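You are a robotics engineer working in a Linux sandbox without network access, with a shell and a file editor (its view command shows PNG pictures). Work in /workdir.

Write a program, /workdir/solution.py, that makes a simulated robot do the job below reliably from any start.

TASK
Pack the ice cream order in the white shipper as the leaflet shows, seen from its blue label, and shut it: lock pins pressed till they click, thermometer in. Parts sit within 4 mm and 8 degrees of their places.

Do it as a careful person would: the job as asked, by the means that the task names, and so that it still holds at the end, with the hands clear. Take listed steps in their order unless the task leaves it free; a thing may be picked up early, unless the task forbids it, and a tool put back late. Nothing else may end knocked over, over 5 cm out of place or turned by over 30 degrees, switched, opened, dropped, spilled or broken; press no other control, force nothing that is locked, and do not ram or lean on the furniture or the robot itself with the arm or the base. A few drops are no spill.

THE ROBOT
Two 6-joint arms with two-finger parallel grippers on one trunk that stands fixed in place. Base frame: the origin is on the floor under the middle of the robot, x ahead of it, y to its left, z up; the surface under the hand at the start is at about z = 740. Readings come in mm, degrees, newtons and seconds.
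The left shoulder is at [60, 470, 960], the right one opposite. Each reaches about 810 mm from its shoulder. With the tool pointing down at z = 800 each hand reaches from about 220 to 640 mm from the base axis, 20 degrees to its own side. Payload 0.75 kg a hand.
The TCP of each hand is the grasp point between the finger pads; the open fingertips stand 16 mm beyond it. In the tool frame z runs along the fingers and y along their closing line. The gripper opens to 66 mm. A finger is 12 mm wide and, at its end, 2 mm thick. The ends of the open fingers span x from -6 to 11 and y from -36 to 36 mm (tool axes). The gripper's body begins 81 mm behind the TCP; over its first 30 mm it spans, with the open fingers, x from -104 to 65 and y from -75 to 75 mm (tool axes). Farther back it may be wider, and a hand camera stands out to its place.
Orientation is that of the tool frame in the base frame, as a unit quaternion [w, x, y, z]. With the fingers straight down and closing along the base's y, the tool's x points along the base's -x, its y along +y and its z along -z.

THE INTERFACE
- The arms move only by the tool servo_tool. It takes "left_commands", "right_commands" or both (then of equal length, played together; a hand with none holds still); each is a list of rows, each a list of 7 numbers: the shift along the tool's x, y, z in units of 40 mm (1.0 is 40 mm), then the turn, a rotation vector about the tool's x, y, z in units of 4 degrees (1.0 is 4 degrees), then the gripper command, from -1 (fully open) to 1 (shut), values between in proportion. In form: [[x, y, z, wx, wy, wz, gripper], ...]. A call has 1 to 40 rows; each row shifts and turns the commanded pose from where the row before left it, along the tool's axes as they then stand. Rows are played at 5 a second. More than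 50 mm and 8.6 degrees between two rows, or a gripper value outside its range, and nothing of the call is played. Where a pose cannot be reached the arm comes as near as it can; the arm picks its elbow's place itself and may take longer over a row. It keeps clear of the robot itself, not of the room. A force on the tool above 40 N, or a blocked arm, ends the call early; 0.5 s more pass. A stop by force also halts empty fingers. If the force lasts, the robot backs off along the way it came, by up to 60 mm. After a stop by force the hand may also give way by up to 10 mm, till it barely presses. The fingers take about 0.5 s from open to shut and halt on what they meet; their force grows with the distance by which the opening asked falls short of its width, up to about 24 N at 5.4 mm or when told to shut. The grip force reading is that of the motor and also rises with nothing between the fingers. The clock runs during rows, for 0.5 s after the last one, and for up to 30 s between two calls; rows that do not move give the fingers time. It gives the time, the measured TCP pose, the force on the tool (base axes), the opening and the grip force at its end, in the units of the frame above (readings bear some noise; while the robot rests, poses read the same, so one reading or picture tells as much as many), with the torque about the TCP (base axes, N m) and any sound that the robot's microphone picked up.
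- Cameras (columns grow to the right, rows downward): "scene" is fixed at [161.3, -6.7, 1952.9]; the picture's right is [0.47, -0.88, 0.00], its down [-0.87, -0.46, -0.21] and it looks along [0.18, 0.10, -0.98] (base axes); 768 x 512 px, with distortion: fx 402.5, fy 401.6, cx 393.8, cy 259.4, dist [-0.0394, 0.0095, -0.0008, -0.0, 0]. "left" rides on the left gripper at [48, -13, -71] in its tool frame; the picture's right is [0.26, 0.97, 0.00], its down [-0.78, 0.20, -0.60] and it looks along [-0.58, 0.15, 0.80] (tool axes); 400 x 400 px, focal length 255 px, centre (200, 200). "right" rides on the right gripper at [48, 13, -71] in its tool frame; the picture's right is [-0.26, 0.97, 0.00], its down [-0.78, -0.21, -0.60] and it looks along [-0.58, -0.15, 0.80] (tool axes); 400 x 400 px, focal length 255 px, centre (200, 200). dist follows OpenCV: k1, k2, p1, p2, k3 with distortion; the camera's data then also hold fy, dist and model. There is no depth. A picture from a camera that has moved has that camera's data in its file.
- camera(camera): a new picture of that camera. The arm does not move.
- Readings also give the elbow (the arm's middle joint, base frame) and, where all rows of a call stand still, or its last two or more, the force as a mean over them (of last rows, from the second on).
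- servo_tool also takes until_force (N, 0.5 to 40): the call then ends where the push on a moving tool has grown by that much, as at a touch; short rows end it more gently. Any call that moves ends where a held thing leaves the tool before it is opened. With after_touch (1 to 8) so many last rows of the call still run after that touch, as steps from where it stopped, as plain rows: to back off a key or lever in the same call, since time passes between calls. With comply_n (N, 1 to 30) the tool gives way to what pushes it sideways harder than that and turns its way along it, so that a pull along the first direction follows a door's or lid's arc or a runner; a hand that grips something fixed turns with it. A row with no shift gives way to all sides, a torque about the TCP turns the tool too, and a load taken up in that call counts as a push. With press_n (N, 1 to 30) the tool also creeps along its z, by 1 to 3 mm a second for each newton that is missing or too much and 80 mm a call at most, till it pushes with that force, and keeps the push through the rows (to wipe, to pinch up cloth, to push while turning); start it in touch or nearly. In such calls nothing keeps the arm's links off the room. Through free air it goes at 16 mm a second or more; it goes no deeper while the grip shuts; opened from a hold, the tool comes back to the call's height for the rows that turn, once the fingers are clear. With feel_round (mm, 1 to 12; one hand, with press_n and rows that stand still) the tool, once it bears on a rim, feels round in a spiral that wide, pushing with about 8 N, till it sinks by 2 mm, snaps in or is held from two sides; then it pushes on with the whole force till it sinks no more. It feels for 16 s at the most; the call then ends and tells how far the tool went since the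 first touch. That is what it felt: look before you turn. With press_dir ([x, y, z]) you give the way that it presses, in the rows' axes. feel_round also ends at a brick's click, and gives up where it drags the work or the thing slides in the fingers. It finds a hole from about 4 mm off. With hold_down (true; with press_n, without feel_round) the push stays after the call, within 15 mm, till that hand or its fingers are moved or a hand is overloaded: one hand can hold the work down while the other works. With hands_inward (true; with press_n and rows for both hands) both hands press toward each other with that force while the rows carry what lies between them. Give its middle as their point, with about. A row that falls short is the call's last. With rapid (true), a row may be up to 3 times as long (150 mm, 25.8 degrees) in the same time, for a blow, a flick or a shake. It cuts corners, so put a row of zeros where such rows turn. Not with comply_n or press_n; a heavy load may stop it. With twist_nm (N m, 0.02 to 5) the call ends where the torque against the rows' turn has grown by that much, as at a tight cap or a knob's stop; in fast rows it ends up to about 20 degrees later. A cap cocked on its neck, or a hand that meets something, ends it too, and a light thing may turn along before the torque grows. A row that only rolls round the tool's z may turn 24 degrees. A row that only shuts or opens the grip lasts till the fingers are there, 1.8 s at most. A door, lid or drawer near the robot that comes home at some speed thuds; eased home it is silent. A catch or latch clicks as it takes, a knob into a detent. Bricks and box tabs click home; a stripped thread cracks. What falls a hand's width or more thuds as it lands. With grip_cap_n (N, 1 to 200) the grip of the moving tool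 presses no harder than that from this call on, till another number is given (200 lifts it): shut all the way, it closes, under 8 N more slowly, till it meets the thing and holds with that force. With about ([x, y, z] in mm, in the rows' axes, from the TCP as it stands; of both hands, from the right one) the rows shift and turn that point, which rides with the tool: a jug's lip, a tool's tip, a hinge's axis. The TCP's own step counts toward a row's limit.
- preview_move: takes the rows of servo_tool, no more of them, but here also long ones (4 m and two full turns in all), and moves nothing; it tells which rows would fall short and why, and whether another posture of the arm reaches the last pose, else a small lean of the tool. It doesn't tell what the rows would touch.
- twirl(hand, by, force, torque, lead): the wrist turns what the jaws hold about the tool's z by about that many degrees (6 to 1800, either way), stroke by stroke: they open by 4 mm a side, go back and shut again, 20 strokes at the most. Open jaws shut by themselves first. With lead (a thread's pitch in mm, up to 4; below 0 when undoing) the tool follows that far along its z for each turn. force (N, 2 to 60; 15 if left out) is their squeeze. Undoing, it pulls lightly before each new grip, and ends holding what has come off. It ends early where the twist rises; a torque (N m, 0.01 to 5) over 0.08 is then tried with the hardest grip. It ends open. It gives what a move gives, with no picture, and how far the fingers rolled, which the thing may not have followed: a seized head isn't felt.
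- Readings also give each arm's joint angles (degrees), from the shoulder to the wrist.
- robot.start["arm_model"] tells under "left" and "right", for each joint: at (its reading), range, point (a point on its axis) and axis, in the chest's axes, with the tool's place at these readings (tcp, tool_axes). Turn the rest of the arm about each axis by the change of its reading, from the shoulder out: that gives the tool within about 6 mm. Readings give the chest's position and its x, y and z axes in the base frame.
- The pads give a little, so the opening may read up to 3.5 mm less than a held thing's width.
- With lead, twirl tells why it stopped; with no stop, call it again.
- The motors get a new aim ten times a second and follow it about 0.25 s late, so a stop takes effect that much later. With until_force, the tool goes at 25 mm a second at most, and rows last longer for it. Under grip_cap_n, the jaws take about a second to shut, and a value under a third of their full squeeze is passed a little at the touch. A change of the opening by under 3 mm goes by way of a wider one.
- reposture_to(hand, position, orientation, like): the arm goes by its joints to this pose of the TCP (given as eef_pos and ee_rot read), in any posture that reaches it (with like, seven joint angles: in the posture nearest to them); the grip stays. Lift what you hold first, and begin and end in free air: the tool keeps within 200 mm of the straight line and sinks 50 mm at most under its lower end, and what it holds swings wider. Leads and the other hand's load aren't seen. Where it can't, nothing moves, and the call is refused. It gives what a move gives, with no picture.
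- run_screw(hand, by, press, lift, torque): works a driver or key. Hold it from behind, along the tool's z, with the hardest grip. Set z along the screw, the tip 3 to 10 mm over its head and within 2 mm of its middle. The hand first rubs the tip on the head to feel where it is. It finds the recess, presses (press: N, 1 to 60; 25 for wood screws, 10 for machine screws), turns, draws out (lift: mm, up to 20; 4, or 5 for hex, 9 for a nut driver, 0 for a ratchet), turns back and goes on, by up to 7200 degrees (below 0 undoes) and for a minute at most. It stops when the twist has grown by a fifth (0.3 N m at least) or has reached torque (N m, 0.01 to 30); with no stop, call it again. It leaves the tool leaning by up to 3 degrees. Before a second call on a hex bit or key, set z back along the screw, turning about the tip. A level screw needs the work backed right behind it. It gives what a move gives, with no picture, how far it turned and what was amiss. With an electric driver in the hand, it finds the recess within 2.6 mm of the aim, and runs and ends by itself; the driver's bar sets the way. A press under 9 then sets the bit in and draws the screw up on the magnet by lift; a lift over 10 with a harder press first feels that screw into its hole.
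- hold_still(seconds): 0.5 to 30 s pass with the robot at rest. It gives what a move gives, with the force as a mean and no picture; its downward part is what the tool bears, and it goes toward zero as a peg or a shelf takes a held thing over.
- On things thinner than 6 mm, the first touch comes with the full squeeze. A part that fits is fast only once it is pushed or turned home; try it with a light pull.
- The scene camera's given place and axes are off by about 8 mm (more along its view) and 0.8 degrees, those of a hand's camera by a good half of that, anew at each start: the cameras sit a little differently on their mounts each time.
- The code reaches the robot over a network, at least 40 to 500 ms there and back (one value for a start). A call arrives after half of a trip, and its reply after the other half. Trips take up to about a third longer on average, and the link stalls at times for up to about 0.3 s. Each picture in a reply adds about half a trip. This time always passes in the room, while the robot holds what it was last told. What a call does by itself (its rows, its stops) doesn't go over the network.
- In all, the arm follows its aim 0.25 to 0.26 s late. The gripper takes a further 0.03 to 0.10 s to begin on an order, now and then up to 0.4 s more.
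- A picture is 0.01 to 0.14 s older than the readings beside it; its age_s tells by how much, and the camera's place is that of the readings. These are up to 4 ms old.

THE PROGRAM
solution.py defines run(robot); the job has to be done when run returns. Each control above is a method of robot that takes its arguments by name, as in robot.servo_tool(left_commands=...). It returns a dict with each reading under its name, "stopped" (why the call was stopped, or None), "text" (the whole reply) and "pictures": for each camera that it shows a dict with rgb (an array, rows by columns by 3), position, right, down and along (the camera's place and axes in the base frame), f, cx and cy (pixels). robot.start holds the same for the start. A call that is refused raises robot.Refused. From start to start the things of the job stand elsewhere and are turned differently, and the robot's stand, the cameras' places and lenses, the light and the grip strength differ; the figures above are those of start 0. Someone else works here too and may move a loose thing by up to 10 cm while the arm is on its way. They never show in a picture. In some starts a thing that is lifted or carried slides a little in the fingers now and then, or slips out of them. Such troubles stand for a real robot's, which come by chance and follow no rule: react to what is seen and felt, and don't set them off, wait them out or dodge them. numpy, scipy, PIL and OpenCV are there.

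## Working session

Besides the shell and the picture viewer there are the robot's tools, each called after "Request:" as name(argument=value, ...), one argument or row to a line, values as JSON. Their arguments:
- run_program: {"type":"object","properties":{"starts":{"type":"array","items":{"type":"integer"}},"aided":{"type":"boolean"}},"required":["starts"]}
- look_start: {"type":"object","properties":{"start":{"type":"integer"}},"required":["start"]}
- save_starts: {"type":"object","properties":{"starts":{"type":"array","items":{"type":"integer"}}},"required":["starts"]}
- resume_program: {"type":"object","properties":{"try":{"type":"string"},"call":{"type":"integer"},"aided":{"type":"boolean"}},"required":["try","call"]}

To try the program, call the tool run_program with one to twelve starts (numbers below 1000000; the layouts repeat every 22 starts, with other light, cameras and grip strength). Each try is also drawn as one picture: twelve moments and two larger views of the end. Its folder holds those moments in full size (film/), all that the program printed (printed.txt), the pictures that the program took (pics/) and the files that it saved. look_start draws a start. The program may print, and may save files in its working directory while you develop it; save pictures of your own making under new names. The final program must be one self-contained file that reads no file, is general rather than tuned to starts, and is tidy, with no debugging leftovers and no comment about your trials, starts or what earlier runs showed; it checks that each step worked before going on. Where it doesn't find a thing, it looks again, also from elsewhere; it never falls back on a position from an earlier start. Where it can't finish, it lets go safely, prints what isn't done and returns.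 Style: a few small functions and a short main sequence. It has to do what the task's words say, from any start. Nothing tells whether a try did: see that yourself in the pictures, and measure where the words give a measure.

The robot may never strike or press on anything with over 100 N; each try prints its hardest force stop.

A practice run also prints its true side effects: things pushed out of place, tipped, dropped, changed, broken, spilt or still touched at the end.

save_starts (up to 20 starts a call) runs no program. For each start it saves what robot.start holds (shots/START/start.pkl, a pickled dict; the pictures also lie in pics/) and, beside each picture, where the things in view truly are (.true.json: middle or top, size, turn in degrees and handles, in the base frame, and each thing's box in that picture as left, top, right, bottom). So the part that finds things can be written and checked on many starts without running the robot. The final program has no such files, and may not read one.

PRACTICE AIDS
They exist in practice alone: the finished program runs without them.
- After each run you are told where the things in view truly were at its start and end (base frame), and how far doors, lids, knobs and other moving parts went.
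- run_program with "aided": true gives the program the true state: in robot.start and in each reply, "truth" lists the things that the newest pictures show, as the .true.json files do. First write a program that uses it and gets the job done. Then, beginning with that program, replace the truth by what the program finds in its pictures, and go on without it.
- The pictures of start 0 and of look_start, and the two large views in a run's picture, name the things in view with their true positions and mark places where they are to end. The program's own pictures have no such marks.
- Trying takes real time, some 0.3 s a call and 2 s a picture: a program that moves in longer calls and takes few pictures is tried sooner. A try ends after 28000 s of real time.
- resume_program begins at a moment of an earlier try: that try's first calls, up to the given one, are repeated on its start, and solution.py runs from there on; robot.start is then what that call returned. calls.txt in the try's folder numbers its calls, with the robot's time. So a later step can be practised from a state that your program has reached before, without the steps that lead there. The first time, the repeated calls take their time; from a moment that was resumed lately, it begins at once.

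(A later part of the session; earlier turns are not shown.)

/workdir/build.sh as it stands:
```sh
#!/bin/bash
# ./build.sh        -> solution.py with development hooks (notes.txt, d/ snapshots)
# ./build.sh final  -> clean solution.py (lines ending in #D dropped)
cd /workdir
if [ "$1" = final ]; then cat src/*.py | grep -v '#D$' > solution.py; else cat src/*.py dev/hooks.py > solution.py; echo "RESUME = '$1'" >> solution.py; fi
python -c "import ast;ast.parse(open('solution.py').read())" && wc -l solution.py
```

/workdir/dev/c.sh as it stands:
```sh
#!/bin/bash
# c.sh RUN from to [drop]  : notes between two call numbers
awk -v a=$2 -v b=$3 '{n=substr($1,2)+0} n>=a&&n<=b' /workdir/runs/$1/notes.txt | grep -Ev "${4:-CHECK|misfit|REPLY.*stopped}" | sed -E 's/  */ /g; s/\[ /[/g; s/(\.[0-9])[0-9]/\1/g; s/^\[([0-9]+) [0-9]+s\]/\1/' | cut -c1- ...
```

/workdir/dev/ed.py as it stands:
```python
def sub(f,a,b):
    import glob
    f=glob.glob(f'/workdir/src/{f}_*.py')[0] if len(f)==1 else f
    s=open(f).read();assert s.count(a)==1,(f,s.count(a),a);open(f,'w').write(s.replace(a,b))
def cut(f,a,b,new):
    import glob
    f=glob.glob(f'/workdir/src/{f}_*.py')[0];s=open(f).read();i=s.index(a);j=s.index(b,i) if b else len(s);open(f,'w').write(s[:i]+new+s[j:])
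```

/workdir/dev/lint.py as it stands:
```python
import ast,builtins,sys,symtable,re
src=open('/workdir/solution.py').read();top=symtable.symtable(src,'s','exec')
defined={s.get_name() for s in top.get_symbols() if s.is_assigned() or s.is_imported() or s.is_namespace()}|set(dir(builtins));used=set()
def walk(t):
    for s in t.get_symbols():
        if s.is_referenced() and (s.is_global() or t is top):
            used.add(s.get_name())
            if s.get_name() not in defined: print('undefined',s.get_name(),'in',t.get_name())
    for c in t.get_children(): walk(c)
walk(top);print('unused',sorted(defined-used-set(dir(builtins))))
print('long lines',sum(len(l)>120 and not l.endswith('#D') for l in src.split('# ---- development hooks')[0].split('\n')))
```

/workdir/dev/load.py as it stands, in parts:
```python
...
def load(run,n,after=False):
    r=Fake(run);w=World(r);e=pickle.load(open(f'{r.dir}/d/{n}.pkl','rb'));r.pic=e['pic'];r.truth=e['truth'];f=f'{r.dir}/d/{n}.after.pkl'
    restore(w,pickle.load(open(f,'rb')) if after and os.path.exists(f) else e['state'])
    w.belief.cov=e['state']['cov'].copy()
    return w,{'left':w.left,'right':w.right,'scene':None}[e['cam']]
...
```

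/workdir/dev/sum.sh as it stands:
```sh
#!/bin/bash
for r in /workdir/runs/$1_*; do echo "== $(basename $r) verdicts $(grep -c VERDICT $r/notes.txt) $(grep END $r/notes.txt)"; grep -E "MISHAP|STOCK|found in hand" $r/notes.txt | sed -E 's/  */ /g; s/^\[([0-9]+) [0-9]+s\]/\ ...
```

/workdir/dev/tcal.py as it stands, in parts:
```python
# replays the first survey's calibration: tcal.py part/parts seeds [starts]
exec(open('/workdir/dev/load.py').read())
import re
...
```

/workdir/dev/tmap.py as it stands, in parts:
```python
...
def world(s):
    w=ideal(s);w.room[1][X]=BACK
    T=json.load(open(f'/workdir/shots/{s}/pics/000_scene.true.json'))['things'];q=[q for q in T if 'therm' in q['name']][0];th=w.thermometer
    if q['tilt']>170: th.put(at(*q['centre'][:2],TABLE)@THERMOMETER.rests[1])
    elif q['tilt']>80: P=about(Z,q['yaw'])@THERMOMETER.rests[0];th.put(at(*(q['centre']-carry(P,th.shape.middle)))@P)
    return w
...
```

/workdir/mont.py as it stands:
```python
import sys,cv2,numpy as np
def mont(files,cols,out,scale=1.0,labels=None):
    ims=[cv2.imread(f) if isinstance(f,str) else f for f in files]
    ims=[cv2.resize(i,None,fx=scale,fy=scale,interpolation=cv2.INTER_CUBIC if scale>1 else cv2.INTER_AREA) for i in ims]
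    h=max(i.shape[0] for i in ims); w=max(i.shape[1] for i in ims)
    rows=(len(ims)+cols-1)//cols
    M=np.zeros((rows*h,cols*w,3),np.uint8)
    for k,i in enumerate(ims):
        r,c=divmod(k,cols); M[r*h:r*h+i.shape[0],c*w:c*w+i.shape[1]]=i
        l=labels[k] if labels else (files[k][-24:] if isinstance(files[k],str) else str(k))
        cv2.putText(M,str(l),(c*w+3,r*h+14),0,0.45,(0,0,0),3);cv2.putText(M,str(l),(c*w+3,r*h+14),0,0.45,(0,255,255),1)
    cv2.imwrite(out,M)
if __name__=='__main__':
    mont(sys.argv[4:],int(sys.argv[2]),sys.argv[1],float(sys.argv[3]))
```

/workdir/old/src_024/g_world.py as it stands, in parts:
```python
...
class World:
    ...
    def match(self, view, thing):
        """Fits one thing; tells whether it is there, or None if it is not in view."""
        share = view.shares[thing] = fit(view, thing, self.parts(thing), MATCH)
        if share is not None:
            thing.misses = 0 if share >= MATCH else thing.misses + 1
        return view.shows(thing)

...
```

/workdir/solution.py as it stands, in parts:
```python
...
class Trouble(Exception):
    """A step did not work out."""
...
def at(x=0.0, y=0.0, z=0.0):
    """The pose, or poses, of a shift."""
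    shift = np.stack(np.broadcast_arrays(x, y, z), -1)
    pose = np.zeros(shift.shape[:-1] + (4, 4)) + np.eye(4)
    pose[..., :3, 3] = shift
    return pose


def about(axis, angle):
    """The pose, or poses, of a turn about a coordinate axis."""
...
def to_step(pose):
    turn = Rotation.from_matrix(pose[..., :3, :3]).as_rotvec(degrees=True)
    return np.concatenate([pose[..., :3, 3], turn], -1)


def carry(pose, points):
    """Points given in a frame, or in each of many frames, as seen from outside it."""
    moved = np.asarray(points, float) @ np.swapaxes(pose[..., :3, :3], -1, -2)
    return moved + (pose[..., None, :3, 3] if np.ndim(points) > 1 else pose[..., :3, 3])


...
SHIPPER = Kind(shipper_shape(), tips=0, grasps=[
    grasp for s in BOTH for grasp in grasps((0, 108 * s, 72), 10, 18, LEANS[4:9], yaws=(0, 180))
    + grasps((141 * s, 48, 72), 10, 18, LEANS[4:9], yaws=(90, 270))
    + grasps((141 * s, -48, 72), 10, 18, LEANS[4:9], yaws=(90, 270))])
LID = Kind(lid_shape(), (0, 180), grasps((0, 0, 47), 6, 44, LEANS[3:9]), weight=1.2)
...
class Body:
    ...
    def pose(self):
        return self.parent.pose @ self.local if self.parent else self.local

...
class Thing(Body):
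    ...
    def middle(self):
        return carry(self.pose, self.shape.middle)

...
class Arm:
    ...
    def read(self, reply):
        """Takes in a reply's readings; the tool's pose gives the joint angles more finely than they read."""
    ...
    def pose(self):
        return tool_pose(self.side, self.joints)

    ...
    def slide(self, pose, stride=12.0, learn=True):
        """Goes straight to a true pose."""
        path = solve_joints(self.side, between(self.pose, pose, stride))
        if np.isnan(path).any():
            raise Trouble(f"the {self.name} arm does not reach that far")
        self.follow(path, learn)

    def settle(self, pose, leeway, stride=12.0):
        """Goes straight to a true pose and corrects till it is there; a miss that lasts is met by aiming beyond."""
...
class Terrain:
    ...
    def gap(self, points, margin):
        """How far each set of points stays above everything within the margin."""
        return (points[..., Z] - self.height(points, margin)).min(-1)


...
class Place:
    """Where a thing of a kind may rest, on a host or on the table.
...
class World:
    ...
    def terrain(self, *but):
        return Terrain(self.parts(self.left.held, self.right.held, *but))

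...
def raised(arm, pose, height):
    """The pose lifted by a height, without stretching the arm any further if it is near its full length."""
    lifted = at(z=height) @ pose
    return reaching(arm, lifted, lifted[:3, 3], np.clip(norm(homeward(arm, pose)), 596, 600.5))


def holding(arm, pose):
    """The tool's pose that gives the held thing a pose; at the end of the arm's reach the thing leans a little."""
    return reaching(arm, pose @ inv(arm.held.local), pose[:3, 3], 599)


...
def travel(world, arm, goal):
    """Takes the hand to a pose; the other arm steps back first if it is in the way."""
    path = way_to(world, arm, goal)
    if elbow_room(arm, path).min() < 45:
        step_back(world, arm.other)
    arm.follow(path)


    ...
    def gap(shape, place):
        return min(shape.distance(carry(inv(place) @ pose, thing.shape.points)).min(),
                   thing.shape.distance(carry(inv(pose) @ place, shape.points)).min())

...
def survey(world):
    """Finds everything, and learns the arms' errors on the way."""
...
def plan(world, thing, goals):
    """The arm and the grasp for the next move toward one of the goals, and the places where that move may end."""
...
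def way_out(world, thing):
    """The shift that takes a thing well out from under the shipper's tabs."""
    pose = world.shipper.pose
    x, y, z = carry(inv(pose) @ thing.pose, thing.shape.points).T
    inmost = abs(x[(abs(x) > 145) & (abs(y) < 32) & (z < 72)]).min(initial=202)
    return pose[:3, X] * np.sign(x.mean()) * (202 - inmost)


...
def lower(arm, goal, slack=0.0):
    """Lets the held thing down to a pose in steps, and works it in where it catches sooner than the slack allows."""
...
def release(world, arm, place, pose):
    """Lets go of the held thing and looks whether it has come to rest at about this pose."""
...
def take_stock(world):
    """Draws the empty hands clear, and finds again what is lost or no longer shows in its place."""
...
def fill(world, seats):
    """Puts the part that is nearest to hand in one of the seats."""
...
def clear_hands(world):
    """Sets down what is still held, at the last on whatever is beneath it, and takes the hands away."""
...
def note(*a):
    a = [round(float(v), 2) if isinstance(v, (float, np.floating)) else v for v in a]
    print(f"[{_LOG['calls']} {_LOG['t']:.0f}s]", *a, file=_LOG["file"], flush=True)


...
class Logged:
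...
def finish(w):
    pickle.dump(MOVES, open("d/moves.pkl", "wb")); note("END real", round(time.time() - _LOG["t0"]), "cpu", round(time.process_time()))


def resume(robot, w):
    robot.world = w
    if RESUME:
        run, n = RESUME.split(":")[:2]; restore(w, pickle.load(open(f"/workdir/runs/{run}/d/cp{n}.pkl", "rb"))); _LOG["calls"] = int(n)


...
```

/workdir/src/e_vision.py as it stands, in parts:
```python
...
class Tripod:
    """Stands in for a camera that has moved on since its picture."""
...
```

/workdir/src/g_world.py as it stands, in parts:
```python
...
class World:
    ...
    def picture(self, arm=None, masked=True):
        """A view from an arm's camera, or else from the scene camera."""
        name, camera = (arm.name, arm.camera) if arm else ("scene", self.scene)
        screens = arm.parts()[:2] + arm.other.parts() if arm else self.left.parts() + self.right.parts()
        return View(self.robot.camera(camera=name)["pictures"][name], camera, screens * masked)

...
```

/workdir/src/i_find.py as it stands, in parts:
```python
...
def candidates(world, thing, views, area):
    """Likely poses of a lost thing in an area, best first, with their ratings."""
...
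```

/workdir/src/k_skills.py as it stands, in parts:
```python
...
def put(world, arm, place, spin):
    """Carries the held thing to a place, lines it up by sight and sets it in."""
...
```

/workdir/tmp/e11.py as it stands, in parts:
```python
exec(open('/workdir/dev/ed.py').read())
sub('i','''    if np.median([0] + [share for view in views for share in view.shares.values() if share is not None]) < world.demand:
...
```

```bash
cd /workdir && python - <<'E'
exec(open('dev/ed.py').read())
sub('k','(abs(y) < 32)','(abs(y) < 24)')
E
cat > dev/exp_tab.py <<'E'


_take = take
def run(robot):
    global take
    robot = Logged(robot); world = World(robot); resume(robot, world)
    survey(world)
    lid, shipper = world.lid, world.shipper
    world.steps = world.steps[4:5]; world.seats = sum(world.steps, [])
    side = np.sign(shipper.pose[Y, X])
    target = min((shipper.pose @ at(side * (188 + 117 - 14), 0, 0) @ about(Z, yaw) for yaw in (90, -90)), key=lambda p: -p[:3, X] @ lid.pose[:3, X])
    note("EXP target", to_step(target), to_step(lid.pose), to_step(shipper.pose))
    out = at(*side * 40 * shipper.pose[:3, X]) @ target
    try:
        if world.terrain(lid).gap(carry(out, lid.shape.points), 3) < -1 or world.terrain(lid, shipper).gap(carry(target, lid.shape.points), 3) < -1: raise Trouble("no room")
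        arm, grasp, stops = plan(world, lid, [Place(LID, None, out, 0, leeway=10)])
        take(world, arm, lid, grasp)
        travel(world, arm, holding(arm, at(z=12) @ out))
        arm.settle(holding(arm, at(z=10) @ target), 2)
        lower(arm, at(z=-2) @ target, 9)
        release(world, arm, Place(LID, None, target, 0), target)
    except Trouble as t:
        note("EXP skipped", t)
    world.berth = Place(SHIPPER, None, shipper.pose, 0)
    def take(world, arm, thing, grasp):
        _take(world, arm, thing, grasp)
        shipper.base = shipper.base @ at(45, -15) @ about(Z, 14)
        note("EXP displaced")
    for _ in range(3):
        try:
            take_stock(world)
            fill(world, world.seats)
            break
        except Trouble as t:
            note("MISHAP", t); print(t)
    if lid.home and len(robot.start["pictures"]) and shipper.middle[X] > 0:
        take = _take; lid.home = None
        arm, grasp, stops = plan(world, lid, world.seats)
        take(world, arm, lid, grasp)
        arm.slide(raised(arm, arm.pose, 20))
        note("EXP clear hands")
    clear_hands(world)
    finish(world)
E
./build.sh && cat dev/exp_tab.py >> solution.py; grep -H -m1 "furniture shipper" runs/04[01]_*/notes.txt | cut -c1-120;  grep -H -m1 "furniture lid" runs/04[01]_*/notes.txt | cut -c1-120
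```

```text
2374 solution.py
runs/040_start132/notes.txt:[5 11s] furniture shipper True [572.84 162.4  740.    -0.     0.    88.84]
runs/040_start133/notes.txt:[5 12s] furniture shipper True [660.68 165.79 740.    -0.    -0.    -0.16]
runs/040_start134/notes.txt:[5 11s] furniture shipper True [551.71 191.8  740.     0.     0.    93.43]
runs/040_start135/notes.txt:[5 11s] furniture shipper True [636.14 167.79 740.    -0.    -0.    -1.23]
runs/040_start136/notes.txt:[5 11s] furniture shipper True [699.83 182.05 740.    -0.    -0.   172.25]
runs/040_start137/notes.txt:[5 12s] furniture shipper True [578.15 207.04 740.     0.     0.    88.25]
runs/040_start138/notes.txt:[5 13s] furniture shipper True [608.49 314.85 740.     0.    -0.    86.54]
runs/040_start139/notes.txt:[5 12s] furniture shipper True [530.98 277.61 740.     0.     0.    87.91]
runs/040_start140/notes.txt:[5 11s] furniture shipper True [596.05 221.   740.    -0.     0.    94.45]
runs/041_start141/notes.txt:[5 11s] furniture shipper True [562.56 185.82 740.    -0.    -0.   -87.29]
runs/041_start142/notes.txt:[5 11s] furniture shipper True [554.94 161.14 740.     0.     0.    91.09]
runs/041_start143/notes.txt:[5 11s] furniture shipper True [604.4  200.19 740.     0.     0.    89.97]
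runs/041_start144/notes.txt:[5 11s] furniture shipper True [594.53 300.1  740.    -0.     0.    87.  ]
runs/041_start145/notes.txt:[5 12s] furniture shipper True [534.55 266.13 740.    -0.    -0.    86.91]
runs/041_start146/notes.txt:[5 14s] furniture shipper True [597.73 239.16 740.    -0.    -0.    87.71]
runs/041_start147/notes.txt:[5 14s] furniture shipper True [694.33 202.92 740.    -0.    -0.     1.3 ]
runs/041_start148/notes.txt:[5 12s] furniture shipper True [522.67  59.63 740.     0.    -0.   -94.47]
runs/041_start149/notes.txt:[5 12s] furniture shipper True [513.16 264.64 740.     0.     0.    92.66]
runs/040_start132/notes.txt:[5 11s] furniture lid True [510.53 562.95 740.     0.    -0.    90.53]
runs/040_start133/notes.txt:[5 12s] furniture lid True [474.09 552.94 740.    -0.    -0.    -8.96]
runs/040_start134/notes.txt:[5 11s] furniture lid True [461.38 563.11 740.     0.    -0.   166.79]
runs/040_start135/notes.txt:[5 11s] furniture lid True [469.49 549.26 740.    -0.    -0.     9.11]
runs/040_start136/notes.txt:[5 11s] furniture lid True [511.63 602.66 740.     0.    -0.    -0.  ]
runs/040_start137/notes.txt:[5 12s] furniture lid True [494.82 541.43 740.     0.     0.     0.24]
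runs/040_start138/notes.txt:[5 13s] furniture lid True [514.73 686.13 740.    -0.     0.    -4.68]
runs/040_start139/notes.txt:[5 12s] furniture lid True [475.94 617.02 740.    -0.     0.     1.77]
runs/040_start140/notes.txt:[5 11s] furniture lid True [528.6  593.33 740.     0.    -0.    -9.84]
runs/041_start141/notes.txt:[5 11s] furniture lid True [463.24 559.92 740.    -0.    -0.   178.53]
runs/041_start142/notes.txt:[5 11s] furniture lid True [465.95 492.23 740.    -0.    -0.    -1.12]
runs/041_start143/notes.txt:[5 11s] furniture lid True [543.25 585.76 740.     0.    -0.     8.08]
runs/041_start144/notes.txt:[5 11s] furniture lid True [531.72 710.91 740.     0.    -0.    -3.74]
runs/041_start145/notes.txt:[5 12s] furniture lid True [480.05 659.17 740.     0.    -0.     7.03]
runs/041_start146/notes.txt:[5 14s] furniture lid True [459.42 649.83 740.     0.    -0.    89.69]
runs/041_start147/notes.txt:[5 14s] furniture lid True [530.   613.88 740.    -0.    -0.   176.51]
runs/041_start148/notes.txt:[5 12s] furniture lid True [491.72 478.97 740.     0.    -0.    97.11]
runs/041_start149/notes.txt:[5 12s] furniture lid True [452.1  663.97 740.     0.     0.    89.63]
```

Request:
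run_program(
  starts=[141,134,148],
  aided=true,
)

```text
start 141: the program crashed; ended at 333 s after 137 calls; force stops 0; side effects: none; picture: runs/042_start141/film.png
truly, at the start (base frame, mm): insulated shipper middle [570.0, 188.0, 788.0], turned -88.0 degrees; shipper lid middle [477.0, 564.0, 768.0], turned -2.0 degrees; slim ice brick middle [549.0, -90.0, 789.0], turned 0.0 degrees; slim ice brick middle [549.0, -140.0, 789.0], turned 0.0 degrees; slim ice brick middle [549.0, -190.0, 789.0], turned 0.0 degrees; slim ice brick middle [549.0, -240.0, 789.0], turned 0.0 degrees; strawberry ice cream cup middle [341.0, -165.0, 774.0], turned -90.0 degrees; strawberry ice cream cup middle [419.0, -240.0, 774.0], turned -115.0 degrees; chocolate ice cream cup middle [305.0, -351.0, 766.0], turned 77.0 degrees; chocolate ice cream cup middle [419.0, -90.0, 774.0], turned -90.0 degrees; pistachio ice cream cup middle [341.0, -90.0, 774.0], turned -40.0 degrees; pistachio ice cream cup middle [419.0, -165.0, 774.0], turned -65.0 degrees; long card divider middle [356.0, 190.0, 768.0], turned -90.0 degrees; short card divider middle [314.0, 268.0, 768.0], turned -90.0 degrees; short card divider middle [314.0, 112.0, 768.0], turned -90.0 degrees; dial thermometer middle [359.0, 322.0, 778.0], turned -90.0 degrees
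truly, at the end (base frame, mm): insulated shipper middle [570.0, 188.0, 788.0], turned -88.0 degrees; shipper lid middle [571.0, 187.0, 853.0], turned -88.0 degrees; slim ice brick middle [549.0, -90.0, 789.0], turned 0.0 degrees; slim ice brick middle [549.0, -140.0, 789.0], turned 0.0 degrees; slim ice brick middle [549.0, -190.0, 789.0], turned 0.0 degrees; slim ice brick middle [549.0, -240.0, 789.0], turned 0.0 degrees; strawberry ice cream cup middle [341.0, -165.0, 774.0], turned -90.0 degrees; strawberry ice cream cup middle [419.0, -240.0, 774.0], turned -115.0 degrees; chocolate ice cream cup middle [305.0, -351.0, 766.0], turned 77.0 degrees; chocolate ice cream cup middle [419.0, -90.0, 774.0], turned -90.0 degrees; pistachio ice cream cup middle [341.0, -90.0, 774.0], turned -40.0 degrees; pistachio ice cream cup middle [419.0, -165.0, 774.0], turned -65.0 degrees; long card divider middle [356.0, 190.0, 768.0], turned -90.0 degrees; short card divider middle [314.0, 268.0, 768.0], turned -90.0 degrees; short card divider middle [314.0, 112.0, 768.0], turned -90.0 degrees; dial thermometer middle [359.0, 322.0, 778.0], turned -90.0 degrees
the shipper has moved
Traceback (most recent call last):
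  File "solution.py", line 2413, in run
    take(world, arm, lid, grasp)
    ~~~~^^^^^^^^^^^^^^^^^^^^^^^^
  File "solution.py", line 1836, in take
    arm.slide(raised(arm, arm.pose, 18), 5)
    ~~~~~~~~~^^^^^^^^^^^^^^^^^^^^^^^^^^^^^^
  File "solution.py", line 935, in slide
    self.follow(path, learn)
    ~~~~~~~~~~~^^^^^^^^^^^^^
  File "solution.py", line 923, in follow
    self.send(tool_pose(self.side, commands + self.bearing(angles, push)))
    ~~~~~~~~~^^^^^^^^^^^^^^^^^^^^^^^^^^^^^^^^^^^^^^^^^^^^^^^^^^^^^^^^^^^^^
  File "solution.py", line 911, in send
    raise Trouble(f"the {self.name} arm did not get there ({reply['stopped'] or 'out of reach'})")
<run_path>.Trouble: the left arm did not get there (stopped in row 7 (left hand): the held thing left the tool; the commanded pose is now the measured one)

start 134: the program ran to its end; ended at 444 s after 177 calls; force stops 0; side effects: none; picture: runs/042_start134/film.png
truly, at the start (base frame, mm): insulated shipper middle [559.0, 189.0, 788.0], turned -88.0 degrees; shipper lid middle [478.0, 560.0, 768.0], turned 166.0 degrees; slim ice brick middle [549.0, -90.0, 789.0], turned 0.0 degrees; slim ice brick middle [549.0, -140.0, 789.0], turned 0.0 degrees; slim ice brick middle [549.0, -190.0, 789.0], turned 0.0 degrees; slim ice brick middle [549.0, -240.0, 789.0], turned 0.0 degrees; strawberry ice cream cup middle [341.0, -165.0, 774.0], turned -90.0 degrees; strawberry ice cream cup middle [361.0, -381.0, 766.0], turned 23.0 degrees; chocolate ice cream cup middle [341.0, -240.0, 774.0], turned -65.0 degrees; chocolate ice cream cup middle [419.0, -90.0, 774.0], turned -90.0 degrees; pistachio ice cream cup middle [643.0, -340.0, 766.0], turned -153.0 degrees; pistachio ice cream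 cup middle [419.0, -165.0, 774.0], turned -65.0 degrees; long card divider middle [356.0, 190.0, 768.0], turned -90.0 degrees; short card divider middle [314.0, 268.0, 768.0], turned -90.0 degrees; short card divider middle [314.0, 112.0, 768.0], turned -90.0 degrees; dial thermometer middle [359.0, 322.0, 778.0], turned -90.0 degrees
truly, at the end (base frame, mm): insulated shipper middle [559.0, 177.0, 788.0], turned -88.0 degrees; shipper lid middle [533.0, 500.0, 768.0], turned -180.0 degrees; slim ice brick middle [549.0, -90.0, 789.0], turned 0.0 degrees; slim ice brick middle [549.0, -140.0, 789.0], turned 0.0 degrees; slim ice brick middle [549.0, -190.0, 789.0], turned 0.0 degrees; slim ice brick middle [549.0, -240.0, 789.0], turned 0.0 degrees; strawberry ice cream cup middle [341.0, -165.0, 774.0], turned -90.0 degrees; strawberry ice cream cup middle [361.0, -381.0, 766.0], turned 23.0 degrees; chocolate ice cream cup middle [341.0, -240.0, 774.0], turned -65.0 degrees; chocolate ice cream cup middle [419.0, -90.0, 774.0], turned -90.0 degrees; pistachio ice cream cup middle [643.0, -340.0, 766.0], turned -153.0 degrees; pistachio ice cream cup middle [419.0, -165.0, 774.0], turned -65.0 degrees; long card divider middle [356.0, 190.0, 768.0], turned -90.0 degrees; short card divider middle [314.0, 268.0, 768.0], turned -90.0 degrees; short card divider middle [314.0, 112.0, 768.0], turned -90.0 degrees; dial thermometer middle [359.0, 322.0, 778.0], turned -90.0 degrees
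the shipper has moved

start 148: the program ran to its end; ended at 509 s after 178 calls; force stops 0; side effects: none; picture: runs/042_start148/film.png
truly, at the start (base frame, mm): insulated shipper middle [531.0, 62.0, 788.0], turned -94.0 degrees; shipper lid middle [498.0, 476.0, 768.0], turned -83.0 degrees; slim ice brick middle [549.0, -190.0, 789.0], turned 0.0 degrees; slim ice brick middle [549.0, -240.0, 789.0], turned 0.0 degrees; slim ice brick middle [549.0, -290.0, 789.0], turned 0.0 degrees; slim ice brick middle [549.0, -340.0, 789.0], turned 0.0 degrees; strawberry ice cream cup middle [341.0, -265.0, 774.0], turned -90.0 degrees; strawberry ice cream cup middle [428.0, -452.0, 766.0], turned 123.0 degrees; chocolate ice cream cup middle [521.0, -427.0, 766.0], turned -70.0 degrees; chocolate ice cream cup middle [419.0, -190.0, 774.0], turned -90.0 degrees; pistachio ice cream cup middle [341.0, -190.0, 774.0], turned -40.0 degrees; pistachio ice cream cup middle [323.0, -462.0, 766.0], turned -97.0 degrees; long card divider middle [356.0, 90.0, 768.0], turned -90.0 degrees; short card divider middle [314.0, 168.0, 768.0], turned -90.0 degrees; short card divider middle [314.0, 12.0, 768.0], turned -90.0 degrees; dial thermometer middle [259.0, 119.0, 769.0], turned -170.0 degrees
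truly, at the end (base frame, mm): insulated shipper middle [531.0, 53.0, 788.0], turned -95.0 degrees; shipper lid middle [604.0, 411.0, 768.0], turned -90.0 degrees; slim ice brick middle [549.0, -190.0, 789.0], turned 0.0 degrees; slim ice brick middle [549.0, -240.0, 789.0], turned 0.0 degrees; slim ice brick middle [549.0, -290.0, 789.0], turned 0.0 degrees; slim ice brick middle [549.0, -340.0, 789.0], turned 0.0 degrees; strawberry ice cream cup middle [341.0, -265.0, 774.0], turned -90.0 degrees; strawberry ice cream cup middle [428.0, -452.0, 766.0], turned 123.0 degrees; chocolate ice cream cup middle [521.0, -427.0, 766.0], turned -70.0 degrees; chocolate ice cream cup middle [419.0, -190.0, 774.0], turned -90.0 degrees; pistachio ice cream cup middle [341.0, -190.0, 774.0], turned -40.0 degrees; pistachio ice cream cup middle [323.0, -462.0, 766.0], turned -97.0 degrees; long card divider middle [356.0, 91.0, 768.0], turned -90.0 degrees; short card divider middle [314.0, 169.0, 768.0], turned -90.0 degrees; short card divider middle [313.0, 14.0, 768.0], turned -90.0 degrees; dial thermometer middle [259.0, 119.0, 769.0], turned -170.0 degrees
the shipper has moved
```

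```bash
cd /workdir && for s in 141 134 148; do echo == $s; n=$(grep -m1 EXP runs/042_start$s/notes.txt | sed -E 's/\[([0-9]+).*/\1/'); dev/c.sh 042_start$s $n 400 "review|misfit|CHECK" 62 | cut -c1-130; done | head -190
```

```text
== 141
59 look L sh0:77 dira2:100 li1:89 lopi17:94 brtr3:79 th19:88 lopi18:89
59 label 0.8
59 EXP target [563.1 475.0 740. 0. 0. -178.4] [481.3 561.6 740. 0. -0. 177.4] [570.9 184.1 740. 0. -0. -88.4]
59 plan lid left 0.0 start 0.0 1
61 look L li1:98
63 look L li1:96
64 at grasp [0.8 -0.5 0.4 0. 0.1 0.1] [-12. 30. 99. -0. 50. -15.]
66 gripped 43.9
70 lower [-0.9 1. 9.2 0.0 0.2 0.0] [0. 0. 0.]
71 lower [1.1 -0.5 2.3 0.0 -0.0 0.0] [-0.5 0.4 -1.3]
72 lower [-1.1 -0.1 2.1 -0. 0.2 0.0] [0.0 0.2 -0.8]
73 lower [-1.1 -0.1 2.1 -0.0 0.3 0.0] [-0.4 0.1 -1.9]
74 lower [-1.4 -0.0 2.0 -0.0 0.5 0.0] [-1.0 0.0 -3. ]
79 look L li1:99
80 look S sh0:90 dira2:72 brtr3:69 li1:97 icbr8:90 icbr7:74 lodi4:97 icbr9:94 icbr10:94 shdi5:95 shdi6:93 picu15:86 chcu14:92 stcu
80 plan lid left 1.2 start 0.0 1
82 look L li1:97
84 look L li1:96
87 at grasp [-0.0 0.1 -0.0 -0.0 -0.0 0.2 ] [-0. 32. 99. -1. 29. 2.]
89 gripped 43.9
90 way out [-0.7 29.1 0. ]
91 EXP displaced
91 stop seat 0.7 0
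94 look R dira2:95 sh0:32! lodi4:82 shdi5:93 shdi6:100 th19:89 lopi17:76 li1:97
95 look L icbr10:78 li1:97
96 look R dira2:92 sh0:38! lodi4:86 shdi5:91 shdi6:100 th19:89 lopi17:57 li1:98
97 look R dira2:92 sh0:48! lodi4:88 shdi5:93 shdi6:97 th19:95 lopi17:62 li1:96
97 MISHAP the shipper has moved
98 look S dira2:75 brtr3:67 icbr7:89 lodi4:96 chcu13:74 shdi6:91 stcu12:79 picu15:86 icbr8:93 chcu14:89 picu16:80 stcu11:69 shdi5:
98 STOCK shipper False 1
101 look R sh0:46! dira2:96 lodi4:91 lopi17:65 shdi5:85 li1:91
103 look R dira2:96 lodi4:86 shdi5:82 shdi6:95 lopi17:48! lopi18:89 li1:88
105 look R dira2:98 lodi4:96 lopi18:85 shdi6:100 th19:78 li1:96
105 candidates shipper (0.6, array([571., 184., 788.]), 0) [101, 103, 105]
107 look R sh0:86 dira2:90 lodi4:80 lopi17:89 th19:85
107 stop seat 0.8 0
110 look R sh0:64 th19:81 li1:97
111 look L icbr9:75 icbr10:86 li1:95
113 look R sh0:65 th19:79 li1:97
114 look L icbr9:50! icbr10:53! icbr8:85 li1:96
115 over [0.1 -0.4 1.0 -0.1 -0.0 -0.0] in hand [0.1 0.0 3.2 -0.0 -0.4 -0.0] [23. 45. 51. 18. 76. -69.]
116 lower [0.4 -0.3 18. -0.2 -0.0 -0. ] [0. 0. 0.]
117 lower [0.2 0.8 11.2 -0.0 0.0 0.0] [-0.1 -0.2 -0.4]
118 lower [-0.2 -0.4 6.4 -0.1 0.0 -0.0] [0.2 -0.3 -0.0]
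119 lower [0.4 -0.0 2.5 -0.1 0.0 0.0] [0.0 -0.2 -0.6]
120 lower [-0.3 -1.5 2.7 -0.4 0.1 0.1] [0.0 -0.4 -1.9]
121 lower [-0.7 -1.3 1.8 -0.4 0.4 0.2] [-0.7 -0.2 -3. ]
126 look R li1:91 sh0:91 th19:83
127 look L li1:92 icbr7:72 dira2:73 icbr8:90 icbr9:100 icbr10:96 brtr3:98 stcu11:86 picu16:100 lopi18:100 sh0:92
127 VERDICT lid [1.0 0.9 -0. ] tilt 0
127 plan lid left 1.4 start 0.6 1
129 look L li1:98 icbr7:97 icbr8:84 icbr9:71 icbr10:53! stcu11:79 picu16:100 sh0:98
131 look L li1:97 icbr7:90 icbr8:75 icbr9:70 icbr10:57 stcu11:100 sh0:97
133 at grasp [-0.0 0.0 -1.5 -0.1 -0.0 -0.1] [23. 46. 54. 19. 72. -70.]
135 gripped 43.9
136 REPLY servo_tool {'stopped in row 7 (left hand)': 'the held thing left the tool; the commanded pose is now the measured one'}
== 134
60 look L sh0:97 brtr3:82 lodi4:95 dira2:90 li1:97 th19:83 lopi17:57
60 label 0.8
60 EXP target [551.3 478.5 740. 0. 0. -177.7] [483.8 559.8 740. 0. -0. 165.7] [562.6 187.7 740. 0. 0. -87.7]
60 plan lid left 0.0 start 0.0 1
62 look L li1:99
64 look L li1:97
65 at grasp [0.6 0.0 0.6 0.0 0.1 -0.0] [-12. 31. 98. 0. 51. -26.]
67 gripped 43.8
71 lower [-0.0 0.3 6.0 0.0 -0.0 0.1] [0. 0. 0.]
72 lower [-0.3 -0.0 2.1 -0.0 0.0 0.0] [-0.0 0.1 -0.4 ]
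73 lower [-0.9 -0.3 2.6 -0.0 0.1 0.0] [-0.2 0.1 -1.4]
74 lower [-1.8 -0.3 2.1 -0.0 0.5 0.0] [-0.6 -0.0 -2.8]
79 look L li1:99 sh0:86
80 look S sh0:90 dira2:72 brtr3:75 li1:94 lodi4:96 icbr8:85 icbr9:91 icbr10:88 icbr7:96 stcu11:71 shdi5:94 shdi6:94 picu16:76 chcu
80 plan lock pin right 0.8 start 0.3 2
82 look R sh0:74 dira2:99 shdi6:95 lopi18:93 lopi17:94 brtr3:92 lodi4:92
84 look R sh0:77 dira2:100 lopi18:92 lopi17:96 shdi6:91 lodi4:100
85 at grasp [-0.0 -0.1 -0.5 0.0 0.2 -0.1] [56. 47. 73. 2. 41. -5.]
87 gripped 18.3
88 EXP displaced
88 stop [357.0 64.4 749. -0. -0. -90.1] 0.4 0
91 look L sh0:42! dira2:93 brtr3:83 lodi4:92 shdi6:95 icbr8:97 icbr7:95 icbr9:99 icbr10:94 chcu14:96 lopi18:100 lopi17:100
92 look R dira2:94 sh0:32! shdi6:91 lodi4:98 shdi5:69 lopi17:94
94 look L sh0:36! dira2:95 brtr3:92 lodi4:94 shdi6:95 icbr8:94 icbr7:96 icbr9:95 icbr10:93 chcu14:95 lopi17:93
95 look R dira2:98 sh0:35! shdi6:93 shdi5:66 lodi4:98 lopi17:96
96 over [0.5 -0.4 -0.7 -0.1 -0.0 -0. ] in hand [0.5 -0.3 0.5 -0.6 1.2 0.0] [61. 47. 64. -2. 48. 2.]
97 lower [-0.7 0.0 27.9 0.1 0.1 0.1 ] [0. 0. 0.]
98 lower [0.4 0.2 21.7 0.1 -0.0 -0.0] [0.3 -0.0 -0.3]
99 lower [0.5 0.0 15.8 0.1 -0.0 0.1] [0.1 -0.1 -0.2]
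100 lower [0.5 -0.4 9.1 -0.0 0.0 0.2 ] [-0.1 -0.1 -0.3]
101 lower [0.2 0.4 3.0 0.0 0.0 -0.0] [-0.4 0.0 0.0]
102 lower [0.3 0.9 2.0 0.2 -0.1 -0. ] [-0.5 -0.1 0.0]
103 lower [0.3 0.8 1.9 0.3 -0.0 0.0] [-0.6 -0.6 -0.9]
108 look L sh0:42! dira2:96 brtr3:87 shdi6:94 lodi4:93 icbr8:97 icbr9:100 icbr7:95 chcu14:87 icbr10:88 lopi18:100 lopi17:96 stcu12
109 look R sh0:38! dira2:97 shdi6:94 li1:85 lodi4:93 lopi17:95 shdi5:88
109 berth [549.3 142.1 -73.9] [0.4] [544.1 151.7 -74.5] [0.1 -1.6 -1.6 ]
109 plan lid left 0.6 start 0.0 1
111 look L li1:98
113 look L li1:98
114 at grasp [0.9 -0.3 0.1 0.0 -0.0 -0.0] [-1. 34. 92. -0. 43. 2.]
116 gripped 43.8
117 EXP displaced
117 stop seat 8.1 0
121 look R sh0:33! dira2:79 lodi4:88 shdi5:79 shdi6:89 li1:96
122 look L li1:95
123 look R dira2:78 sh0:12! lodi4:90 shdi5:81 shdi6:89 li1:95
124 look R dira2:78 sh0:38! lodi4:90 shdi5:81 shdi6:90 li1:95
124 MISHAP the shipper has moved
125 look S brtr3:76 dira2:73 icbr8:89 icbr9:91 icbr10:89 stcu11:75 shdi6:95 chcu13:85 lodi4:96 icbr7:93 stcu12:73 chcu14:75 picu15
125 STOCK shipper False 4
128 look R sh0:36! dira2:92 lodi4:78 icbr7:85 th19:62 brtr3:88 shdi6:94
130 look R dira2:95 lodi4:84 brtr3:89 icbr7:67
132 look R dira2:91 lodi4:90 lopi17:98 brtr3:97 shdi6:80 shdi5:58 li1:88
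132 candidates shipper (0.6, array([563., 177., 788.]), 0) [128, 130, 132]
134 look R sh0:90 dira2:95 lodi4:84 th19:86 shdi5:87 li1:87
134 stop seat 0.8 0
136 look R sh0:93 dira2:92 lodi4:86 th19:88 shdi5:81 li1:97
137 look L icbr8:92 icbr9:95 icbr10:89 picu16:83 li1:94
139 look R sh0:88 dira2:88 lodi4:87 th19:93 shdi5:83 li1:97
140 look L icbr8:94 icbr9:92 icbr10:93 icbr7:96 picu16:90 li1:97
144 over [0.4 0.2 0.0 -0.1 0.0 0.1] in hand [-0.0 0.1 5. -0. 0.2 0.1] [27. 48. 44. 9. 83. -61.]
145 lower [0.4 0.5 14.2 0.0 -0. 0.1 ] [0. 0. 0.]
== 148
60 look L sh0:76 dira2:92 lodi4:93 shdi5:98 icbr7:77 brtr3:76 shdi6:99 li1:96 chcu13:66 icbr8:94 lopi17:61 icbr9:56
60 label 0.7
60 EXP target [547.4 349.8 740. -0. -0. 175.4] [493.1 474.2 740. 0. -0. 97.0] [524.1 59.7 740. 0. -0. -94.5]
60 plan lid left 0.3 start 0.3 1
62 look L sh0:68 li1:99
64 look L li1:99 sh0:83
66 at grasp [0.3 0.8 -0.5 -0.1 -0.0 0.1] [-0. 30. 100. 0. 50. -83.]
68 gripped 43.7
72 lower [0.2 -0.4 6.3 0.0 0.2 -0.1] [0. 0. 0.]
73 lower [-1.3 -0.4 1.9 -0.0 0.4 -0.1] [0.1 -0.2 -0.9]
78 look L li1:99 sh0:31!
79 look S sh0:85 dira2:75 brtr3:77 li1:63 icbr7:75 lodi4:75 icbr10:80 icbr9:84 icbr8:88 picu16:56 stcu12:76 chcu14:83 shdi5:100 sh
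79 plan lock pin right 1.2 start 0.7 2
81 look R dira2:99 shdi6:87 lodi4:99 lopi18:75 th19:86
81 reconsidered lock pin [0.7] [0.6 -0.9 -0.6 -2.1 -1.4 -0.5]
83 look R dira2:97 lopi18:94 shdi6:100
84 at grasp [0.0 0.8 0.3 -0.2 -0.0 0.0] [55. 32. 100. 21. 48. -92.]
86 gripped 18.5
87 EXP displaced
87 stop [347.0 -36.1 749. -0. -0. -90.3] 0.5 0
90 look L sh0:33! dira2:87 lodi4:84 brtr3:53! shdi6:95 icbr7:52! icbr8:93 picu15:62 icbr9:89 icbr10:68 stcu11:94 lopi18:88
91 look R dira2:97 sh0:37! shdi6:95 li1:77 lodi4:96 th19:82 lopi18:91
93 look L sh0:33! dira2:88 lodi4:84 brtr3:55 shdi6:94 icbr7:72 icbr8:93 picu15:77 icbr9:89 lopi18:100
94 look R sh0:41! dira2:98 shdi6:100 li1:49! lodi4:95 lopi18:90
95 over [-0.2 -0.1 0.0 -0.0 0.1 0.2] in hand [0.6 -0.2 -0.8 -0.4 -1.9 0.0] [56. 32. 92. 1. 39. -5.]
96 lower [0.4 -0.7 28.4 -0.2 0.0 -0.4] [0. 0. 0.]
97 lower [-1.1 1.3 27.7 0.3 0.5 -0.1] [0.3 0.3 -0.2 ]
98 lower [-1.9 2.4 27.6 0.7 0.7 -0.3] [-0.2 -0.4 -2.8]
99 wiggled [1.1 -3.3 24.0 -0.4 -0.0 0.1]
100 lower [0.2 -0.9 16.8 -0.1 -0.0 -0.5] [0. 0. -0.]
101 lower [-0.9 0.0 11.7 -0.1 0.3 -0.3] [0.4 0.2 0.6 ]
102 lower [0.2 -0.1 6.6 0.0 0.0 -0.0] [0.5 -0.2 0.1]
103 lower [-0.2 -0.5 1.3 -0.1 0.0 -0.0] [0.5 -0.0 -0.3]
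108 look L sh0:33! dira2:87 brtr3:57 lodi4:94 shdi6:91 icbr7:77 icbr8:94 picu15:77 chcu13:79 lopi18:76 icbr9:86 icbr10:68 stcu12:4
109 look R sh0:39! dira2:99 li1:90 lodi4:95 shdi6:95 lopi18:85 th19:95
109 berth [506.0 15.2 -80.6 ] [0.9] [529.6 40.7 -78.3 ] [-0.2 -4.6 -4.6]
109 plan lid left 3.7 start 0.0 1
111 look L li1:97
113 look L li1:99
114 at grasp [1.3 0.3 0.5 0.0 0.2 -0.0] [16. 30. 108. -25. 14. 34.]
116 gripped 43.7
117 EXP displaced
117 stop seat 1.6 0
121 look R icbr7:94 icbr8:92 sh0:26! dira2:70 brtr3:34! shdi5:83 li1:96
122 look L li1:96
123 look R icbr8:100 icbr7:98 sh0:38! dira2:66 brtr3:37! shdi5:64 li1:96
124 look R icbr8:100 icbr7:95 sh0:36! dira2:73 brtr3:37! shdi5:68 li1:96
124 MISHAP the shipper has moved
125 look S dira2:80 brtr3:76 icbr10:83 icbr9:90 icbr8:93 picu16:67 shdi6:100 chcu14:79 chcu13:93 stcu11:84 lodi4:98 picu15:93 stcu
125 STOCK shipper False 4
128 look R sh0:43! icbr7:97 dira2:87 brtr3:78 shdi5:89 lodi4:95 lopi17:30!
130 look R dira2:93 lodi4:88 shdi5:90 th19:92 brtr3:72 shdi6:96 lopi17:43! li1:93
132 look R brtr3:88 dira2:97 icbr7:97 lodi4:75 icbr8:72 shdi5:93
132 candidates shipper (0.6, array([525., 50., 788.]), 0) [128, 130, 132]
134 look R sh0:91 brtr3:92
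134 stop seat 2.1 0
138 look R dira2:86 sh0:94 lodi4:92 shdi5:95 lopi17:84 li1:99
139 look L li1:100
141 look R dira2:89 sh0:92 lodi4:97 shdi5:91 lopi17:92 li1:99
142 look L icbr10:74 li1:100
144 over [-0.2 0.8 0.5 -0.0 -0.1 -0.1] in hand [0.1 -0.0 -1.0 0.0 -0.1 0.6] [34. 52. 42. 27. 73. -66.]
145 lower [-0.4 0.4 16.6 -0. -0.0 0.2] [0. 0. 0.]
```

```bash
cd /workdir && python - <<'E' 2>&1 | head
exec(open('/workdir/dev/load.py').read())
views=[]
for n in (786,788,790):
    w,arm=load('041_start141',n,True);v=w.picture(arm);v.camera=Tripod(v.pose);views.append(v)
print(w.shipper.middle,to_step(w.shipper.pose))
w.shipper.put(w.shipper.pose@at(45,-15)@about(Z,14));w.shipper.found=False
t=time.time();c=candidates(w,w.shipper,views,(w.shipper.middle[:2]-210,w.shipper.middle[:2]+200));print(to_step(c[0][1]),time.time()-t)
E
dev/c.sh 041_start148 735 775 "review|misfit" 40 | cut -c1-150; grep -E "STOCK|MISHAP|candidates" runs/041_start145/notes.txt | cut -c1-150 | head -30
```

```text
[516.26 248.05 788.5 ] [516.31 248.05 740.     0.    -0.   -84.71]
[0 0s] candidates shipper (0.53, array([516., 248., 788.]), 0) [0, 0, 0]
[515.75 247.88 740.     0.     0.   -84.47] 26.955724239349365
735 lower [0.7 -2.9 3.2 -0.4 0.0 0.0] [0. 0. 0.]
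736 lower [1.0 -3.8 3.1 -0.9 -0.1 -0.0] [-1.1 -1.0 -1.6 ]
737 lower [0.9 -4.0 3.0 -1.2 -0.0 -0.1] [-1.5 -1.5 -3. ]
742 look R dira2:94 brtr3:89 icbr9:96 sh0:82 th19:85 lopi17:88 li1:97 lopi18:0!
742 CHECKPOINT ice brick
742 plan ice brick left 12.1 start 4.5 86
746 look L brtr3:79 icbr9:92 icbr10:87
748 look L brtr3:58 icbr9:86 icbr10:86
750 at grasp [1.6 0.0 0.8 -0.1 0.0 -0.1] [69. 69. 29. -10. 38. 15.]
752 gripped 17.4
753 stop seat 3.3 0
754 REPLY servo_tool {'stopped in row 7 (left hand)': 'the arm was blocked; the commanded pose is now the measured one'}
755 MISHAP the left arm did not get there (stopped in row 7 (left hand): the arm was blocked; the commanded pose is now the measured one)
755 CHECKPOINT mishap
756 look S sh0:86 dira2:86 brtr3:74 li1:86 icbr10:73 lodi4:82 icbr7:93 icbr8:86 shdi6:84 shdi5:89 stcu11:76 chcu14:82 picu15:88 picu16:78 stcu12:82 ch
756 CHECKPOINT ice brick
756 stop seat 3.3 0
759 look R sh0:96 stcu11:84 li1:100 stcu12:97 chcu14:93 lodi4:96 shdi5:100 icbr9:89
760 look L brtr3:69 icbr7:95 picu16:94 sh0:91 picu15:95 icbr10:61 lodi4:95 shdi6:96 chcu14:92 icbr9:53!
760 reconsidered ice brick [0.8, 0.5] [-0.2 0.8 0.2 0.4 0.0 -0.1]
762 look R sh0:95 stcu11:83 li1:100 stcu12:100 chcu14:96 lodi4:96 shdi5:100 icbr9:87
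763 look L brtr3:69 icbr7:99 picu16:95 picu15:85 sh0:93 icbr10:65 shdi6:100 lodi4:95 chcu14:95 icbr9:75
763 reconsidered ice brick [0.8, 0.7] [-0. -0. 0. -0. -0. -0.]
764 over [0.2 -0.7 -0.8 -0.2 -0.0 0.1] in hand [-1.2 -0.5 -4.1 -0.9 0.1 0.1] [20. 49. 51. 45. 65. -78.]
765 lower [-0.0 0.6 21.1 -0.1 0.2 0.1] [0. 0. 0.]
766 lower [0.3 -0.6 16.3 -0.2 -0.0 -0.2 ] [0.3 0.0 -0.5]
767 lower [0.0 1.4 9.1 0.1 0.0 -0.0] [0.0 -0.1 -1.1]
768 lower [-1.6 -2.3 6.0 -0.4 0.2 -0.0] [0.7 -0.0 -0.5 ]
769 lower [0.9 0.9 -4.3 0.0 0.0 0.0] [-0.4 0.6 -1.9]
770 lower [0.7 0.3 27.9 -0.0 -0.1 -0.2] [0. 0. 0.]
771 lower [0.4 2.4 20.7 0.2 -0. -0.1] [0.2 -0.3 -1.1]
772 lower [-2.5 -0.6 18.3 0.1 0.0 0.0] [1.4 -0.4 -0.5]
773 lower [0.9 0.2 11.9 0.1 0.0 -0.1] [0.9 0.7 -2.3]
774 lower [-0.0 0.2 3.2 0.2 0.0 -0.1] [1.1 0.3 -2.1]
775 lower [1.0 0.3 -0.3 0.0 -0.0 -0.1] [1.2 0.3 -0.8 ]
[33 108s] MISHAP the first pictures do not agree
[66 218s] candidates strawberry cup (0.57, array([ 588., -263.,  766.]), 0) (0.57, array([ 269., -204.,  766.]), 0) (0.27, array([ 607., -282.,  766.]
[68 225s] candidates strawberry cup (0.57, array([ 270., -205.,  766.]), 0) (0.25, array([ 418., -105.,  774.]), 0) (0.22, array([414.,   9., 774.]), 
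[70 233s] candidates chocolate cup (0.5, array([ 448., -218.,  766.]), 0) (0.5, array([414.,  10., 774.]), 0) (0.13, array([828., 793., 766.]), 0) [0,
[72 239s] candidates chocolate cup (0.23, array([259.,  -3., 765.]), 83) (0.22, array([ 448., -218.,  766.]), 0) (0.16, array([306., -11., 773.]), 83)
[74 246s] candidates chocolate cup (0.5, array([ 447., -218.,  766.]), 0) (0.13, array([275.,  40., 766.]), 0) (0.13, array([829., 792., 766.]), 0) [0
[76 253s] candidates pistachio cup (0.64, array([ 417., -104.,  774.]), 0) (0.61, array([336.,  10., 774.]), 0) (0.13, array([830., 792., 766.]), 0) [
[78 260s] candidates pistachio cup (0.61, array([336.,   9., 774.]), 0) (0.13, array([832., 793., 766.]), 0) (0.11, array([833., 584., 766.]), 0) [0, 
[80 268s] candidates lock pin (0.45, array([263., 391., 764.]), 0) (0.35, array([261.,  30., 764.]), 0) (0.11, array([762., 734., 764.]), 0) [0, 47, 4
[84 285s] candidates lock pin (0.36, array([262.,  31., 764.]), 0) (0.12, array([761., 735., 764.]), 0) (0.11, array([840., 810., 764.]), 0) [0, 47, 4
[86 294s] candidates lock pin (0.27, array([256.,  41., 750.]), 90) (0.25, array([263.,  30., 764.]), 0) (0.2, array([251.,  48., 764.]), 180) [86]
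[88 302s] candidates lock pin (0.13, array([840., 694., 750.]), 90) (0.12, array([757., 696., 764.]), 180) (0.11, array([829., 659., 750.]), 90) [88]
[91 314s] candidates lock pin (0.2, array([776., 677., 750.]), 90) (0.18, array([852., 785., 750.]), 90) (0.12, array([819., 770., 764.]), 0) [91]
[91 314s] candidates thermometer (0.42, array([358., 425., 779.]), 0) (0.28, array([751., 732., 759.]), 90) (0.24, array([837., 709., 759.]), 90) [0, 
[98 343s] STOCK lock pin False 2
[121 409s] candidates lock pin (0.44, array([261.,  31., 764.]), 0) (0.13, array([254., 396., 810.]), 0) (0.09, array([742., 693., 764.]), 0) [121, 10
[274 711s] STOCK lock pin True 4
[280 726s] candidates lock pin (0.63, array([262., 388., 762.]), 5) (0.45, array([263., 385., 774.]), 145) (0.42, array([260., 401., 754.]), 37) [276,
[322 825s] STOCK lock pin True 3
[414 1011s] STOCK lock pin True 2
[701 1584s] STOCK lock pin True 2
```

```bash
cd /workdir && cp -r src old/src_043 && cat > dev/tdrops.py <<'E'
import glob,re
n=0
for f in sorted(glob.glob('runs/0[2-4]*/notes.txt')):
    cur=None;L=open(f).read().splitlines();n+=1
    p=open(f.replace('notes','printed')).read().strip().splitlines()
    for i,l in enumerate(L):
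        m=re.match(r'\[(\d+) \d+s\] (\w+) ?(.*)',l)
        if not m: continue
        if m[2]=='plan': cur=re.sub(r' (left|right).*','',m[3])
        if m[2]=='MISHAP' and ('held thing' in l or 'not in the hand' in l):
            c=[re.sub(r'array|\s+|\.(?=[,\]])','',x.split('candidates')[1])[:48] for x in L[i:i+25] if 'candidates' in x][:1]
            print(f[5:18].split('/')[0],m[1],cur,c,'|',(p or [''])[-1][:40])
print(n)
E
python dev/tdrops.py | cut -c1-150 | head -80
```

```text
024_start17 804 thermometer ['shipper(0.62,([533,260,788]),1.0)'] | The order is packed and shut.
025_start0 1413 thermometer ['thermometer(0.43,([357,321,779]),1.0)(0.35,([357'] | The order is packed and shut.
025_start37 388 pistachio cup ['pistachiocup(0.63,([412,-65,774]),1.0)(0.48,([41'] | The order is packed and shut.
025_start37 558 ice brick [] | The order is packed and shut.
025_start37 641 ice brick ['icebrick(0.72,([414,-100,789]),1.0)'] | The order is packed and shut.
027_start46 289 pistachio cup [] | The order is packed and shut.
029_start51 395 chocolate cup [] | The order is packed and shut.
029_start65 278 pistachio cup [] | The order is packed and shut.
029_start65 347 chocolate cup [] | The order is packed and shut.
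029_start67 352 strawberry cup ['strawberrycup(0.52,([557,145,784]),1.0)(0.48,([5'] | Not done: lid, ice brick, ice brick, ice
029_start67 675 strawberry cup ['strawberrycup(0.09,([355,91,773]),0.1)(0.08,([43'] | Not done: lid, ice brick, ice brick, ice
030_start82 631 strawberry cup [] | The order is packed and shut.
030_start82 790 strawberry cup ['strawberrycup(0.65,([412,-331,773]),83)(0.55,([4'] | The order is packed and shut.
033_start103 671 ice brick [] | The order is packed and shut.
033_start108 110 lock pin ['lockpin(0.69,([506,461,750]),91)(0.55,([496,453,'] | Not done: lid, short divider, ice brick,
033_start108 330 short divider ['shortdivider(0.71,([437,524,759]),10)(0.52,([387'] | Not done: lid, short divider, ice brick,
033_start108 513 short divider ['shortdivider(0.68,([464,472,760]),0)(0.42,([375,'] | Not done: lid, short divider, ice brick,
033_start108 841 short divider ['shortdivider(0.71,([458,501,756]),42)(0.53,([460'] | Not done: lid, short divider, ice brick,
034_start104 395 strawberry cup [] | The order is packed and shut.
034_start104 675 pistachio cup ['pistachiocup(0.77,([328,296,766]),1)(0.58,([335,'] | The order is packed and shut.
034_start111 529 chocolate cup [] | The order is packed and shut.
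034_start111 580 pistachio cup [] | The order is packed and shut.
034_start111 1041 thermometer ['thermometer(0.67,([321,317,770]),178)(0.4,([317,'] | The order is packed and shut.
035_start120 317 chocolate cup ['chocolatecup(0.72,([438,-74,774]),1)(0.59,([443,'] | The order is packed and shut.
036_start130 500 pistachio cup ['pistachiocup(0.78,([465,-93,773]),1)(0.56,([469,'] | The order is packed and shut.
036_start130 526 pistachio cup [] | The order is packed and shut.
036_start131 929 ice brick ['icebrick(0.71,([464,-166,768]),89)(0.48,([465,-1'] | The order is packed and shut.
040_start134 705 ice brick [] | The order is packed and shut.
040_start136 761 ice brick [] | The order is packed and shut.
040_start136 1024 thermometer ['thermometer(0.68,([348,673,770]),179)(0.44,([347'] | The order is packed and shut.
041_start141 771 lid ['lid(0.81,([475,554,769]),0)[778,780,782]'] | Not done: lid, lock pin, lock pin, therm
041_start142 613 ice brick [] | The order is packed and shut.
041_start143 1022 thermometer ['thermometer(0.59,([448,449,770]),177)(0.41,([437'] | The order is packed and shut.
041_start149 261 strawberry cup [] | The order is packed and shut.
041_start149 375 chocolate cup ['chocolatecup(0.68,([310,-254,766]),1)(0.45,([305'] | The order is packed and shut.
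041_start149 556 ice brick [] | The order is packed and shut.
111
```

```bash
cd /workdir && ./build.sh && python dev/lint.py | head -3; df -h . | tail -1
```

```text
2374 solution.py
unused ['keep_views', 'report', 'run', 'traceback']
long lines 0
/dev/vda        252G   33G   49G  40% /
```

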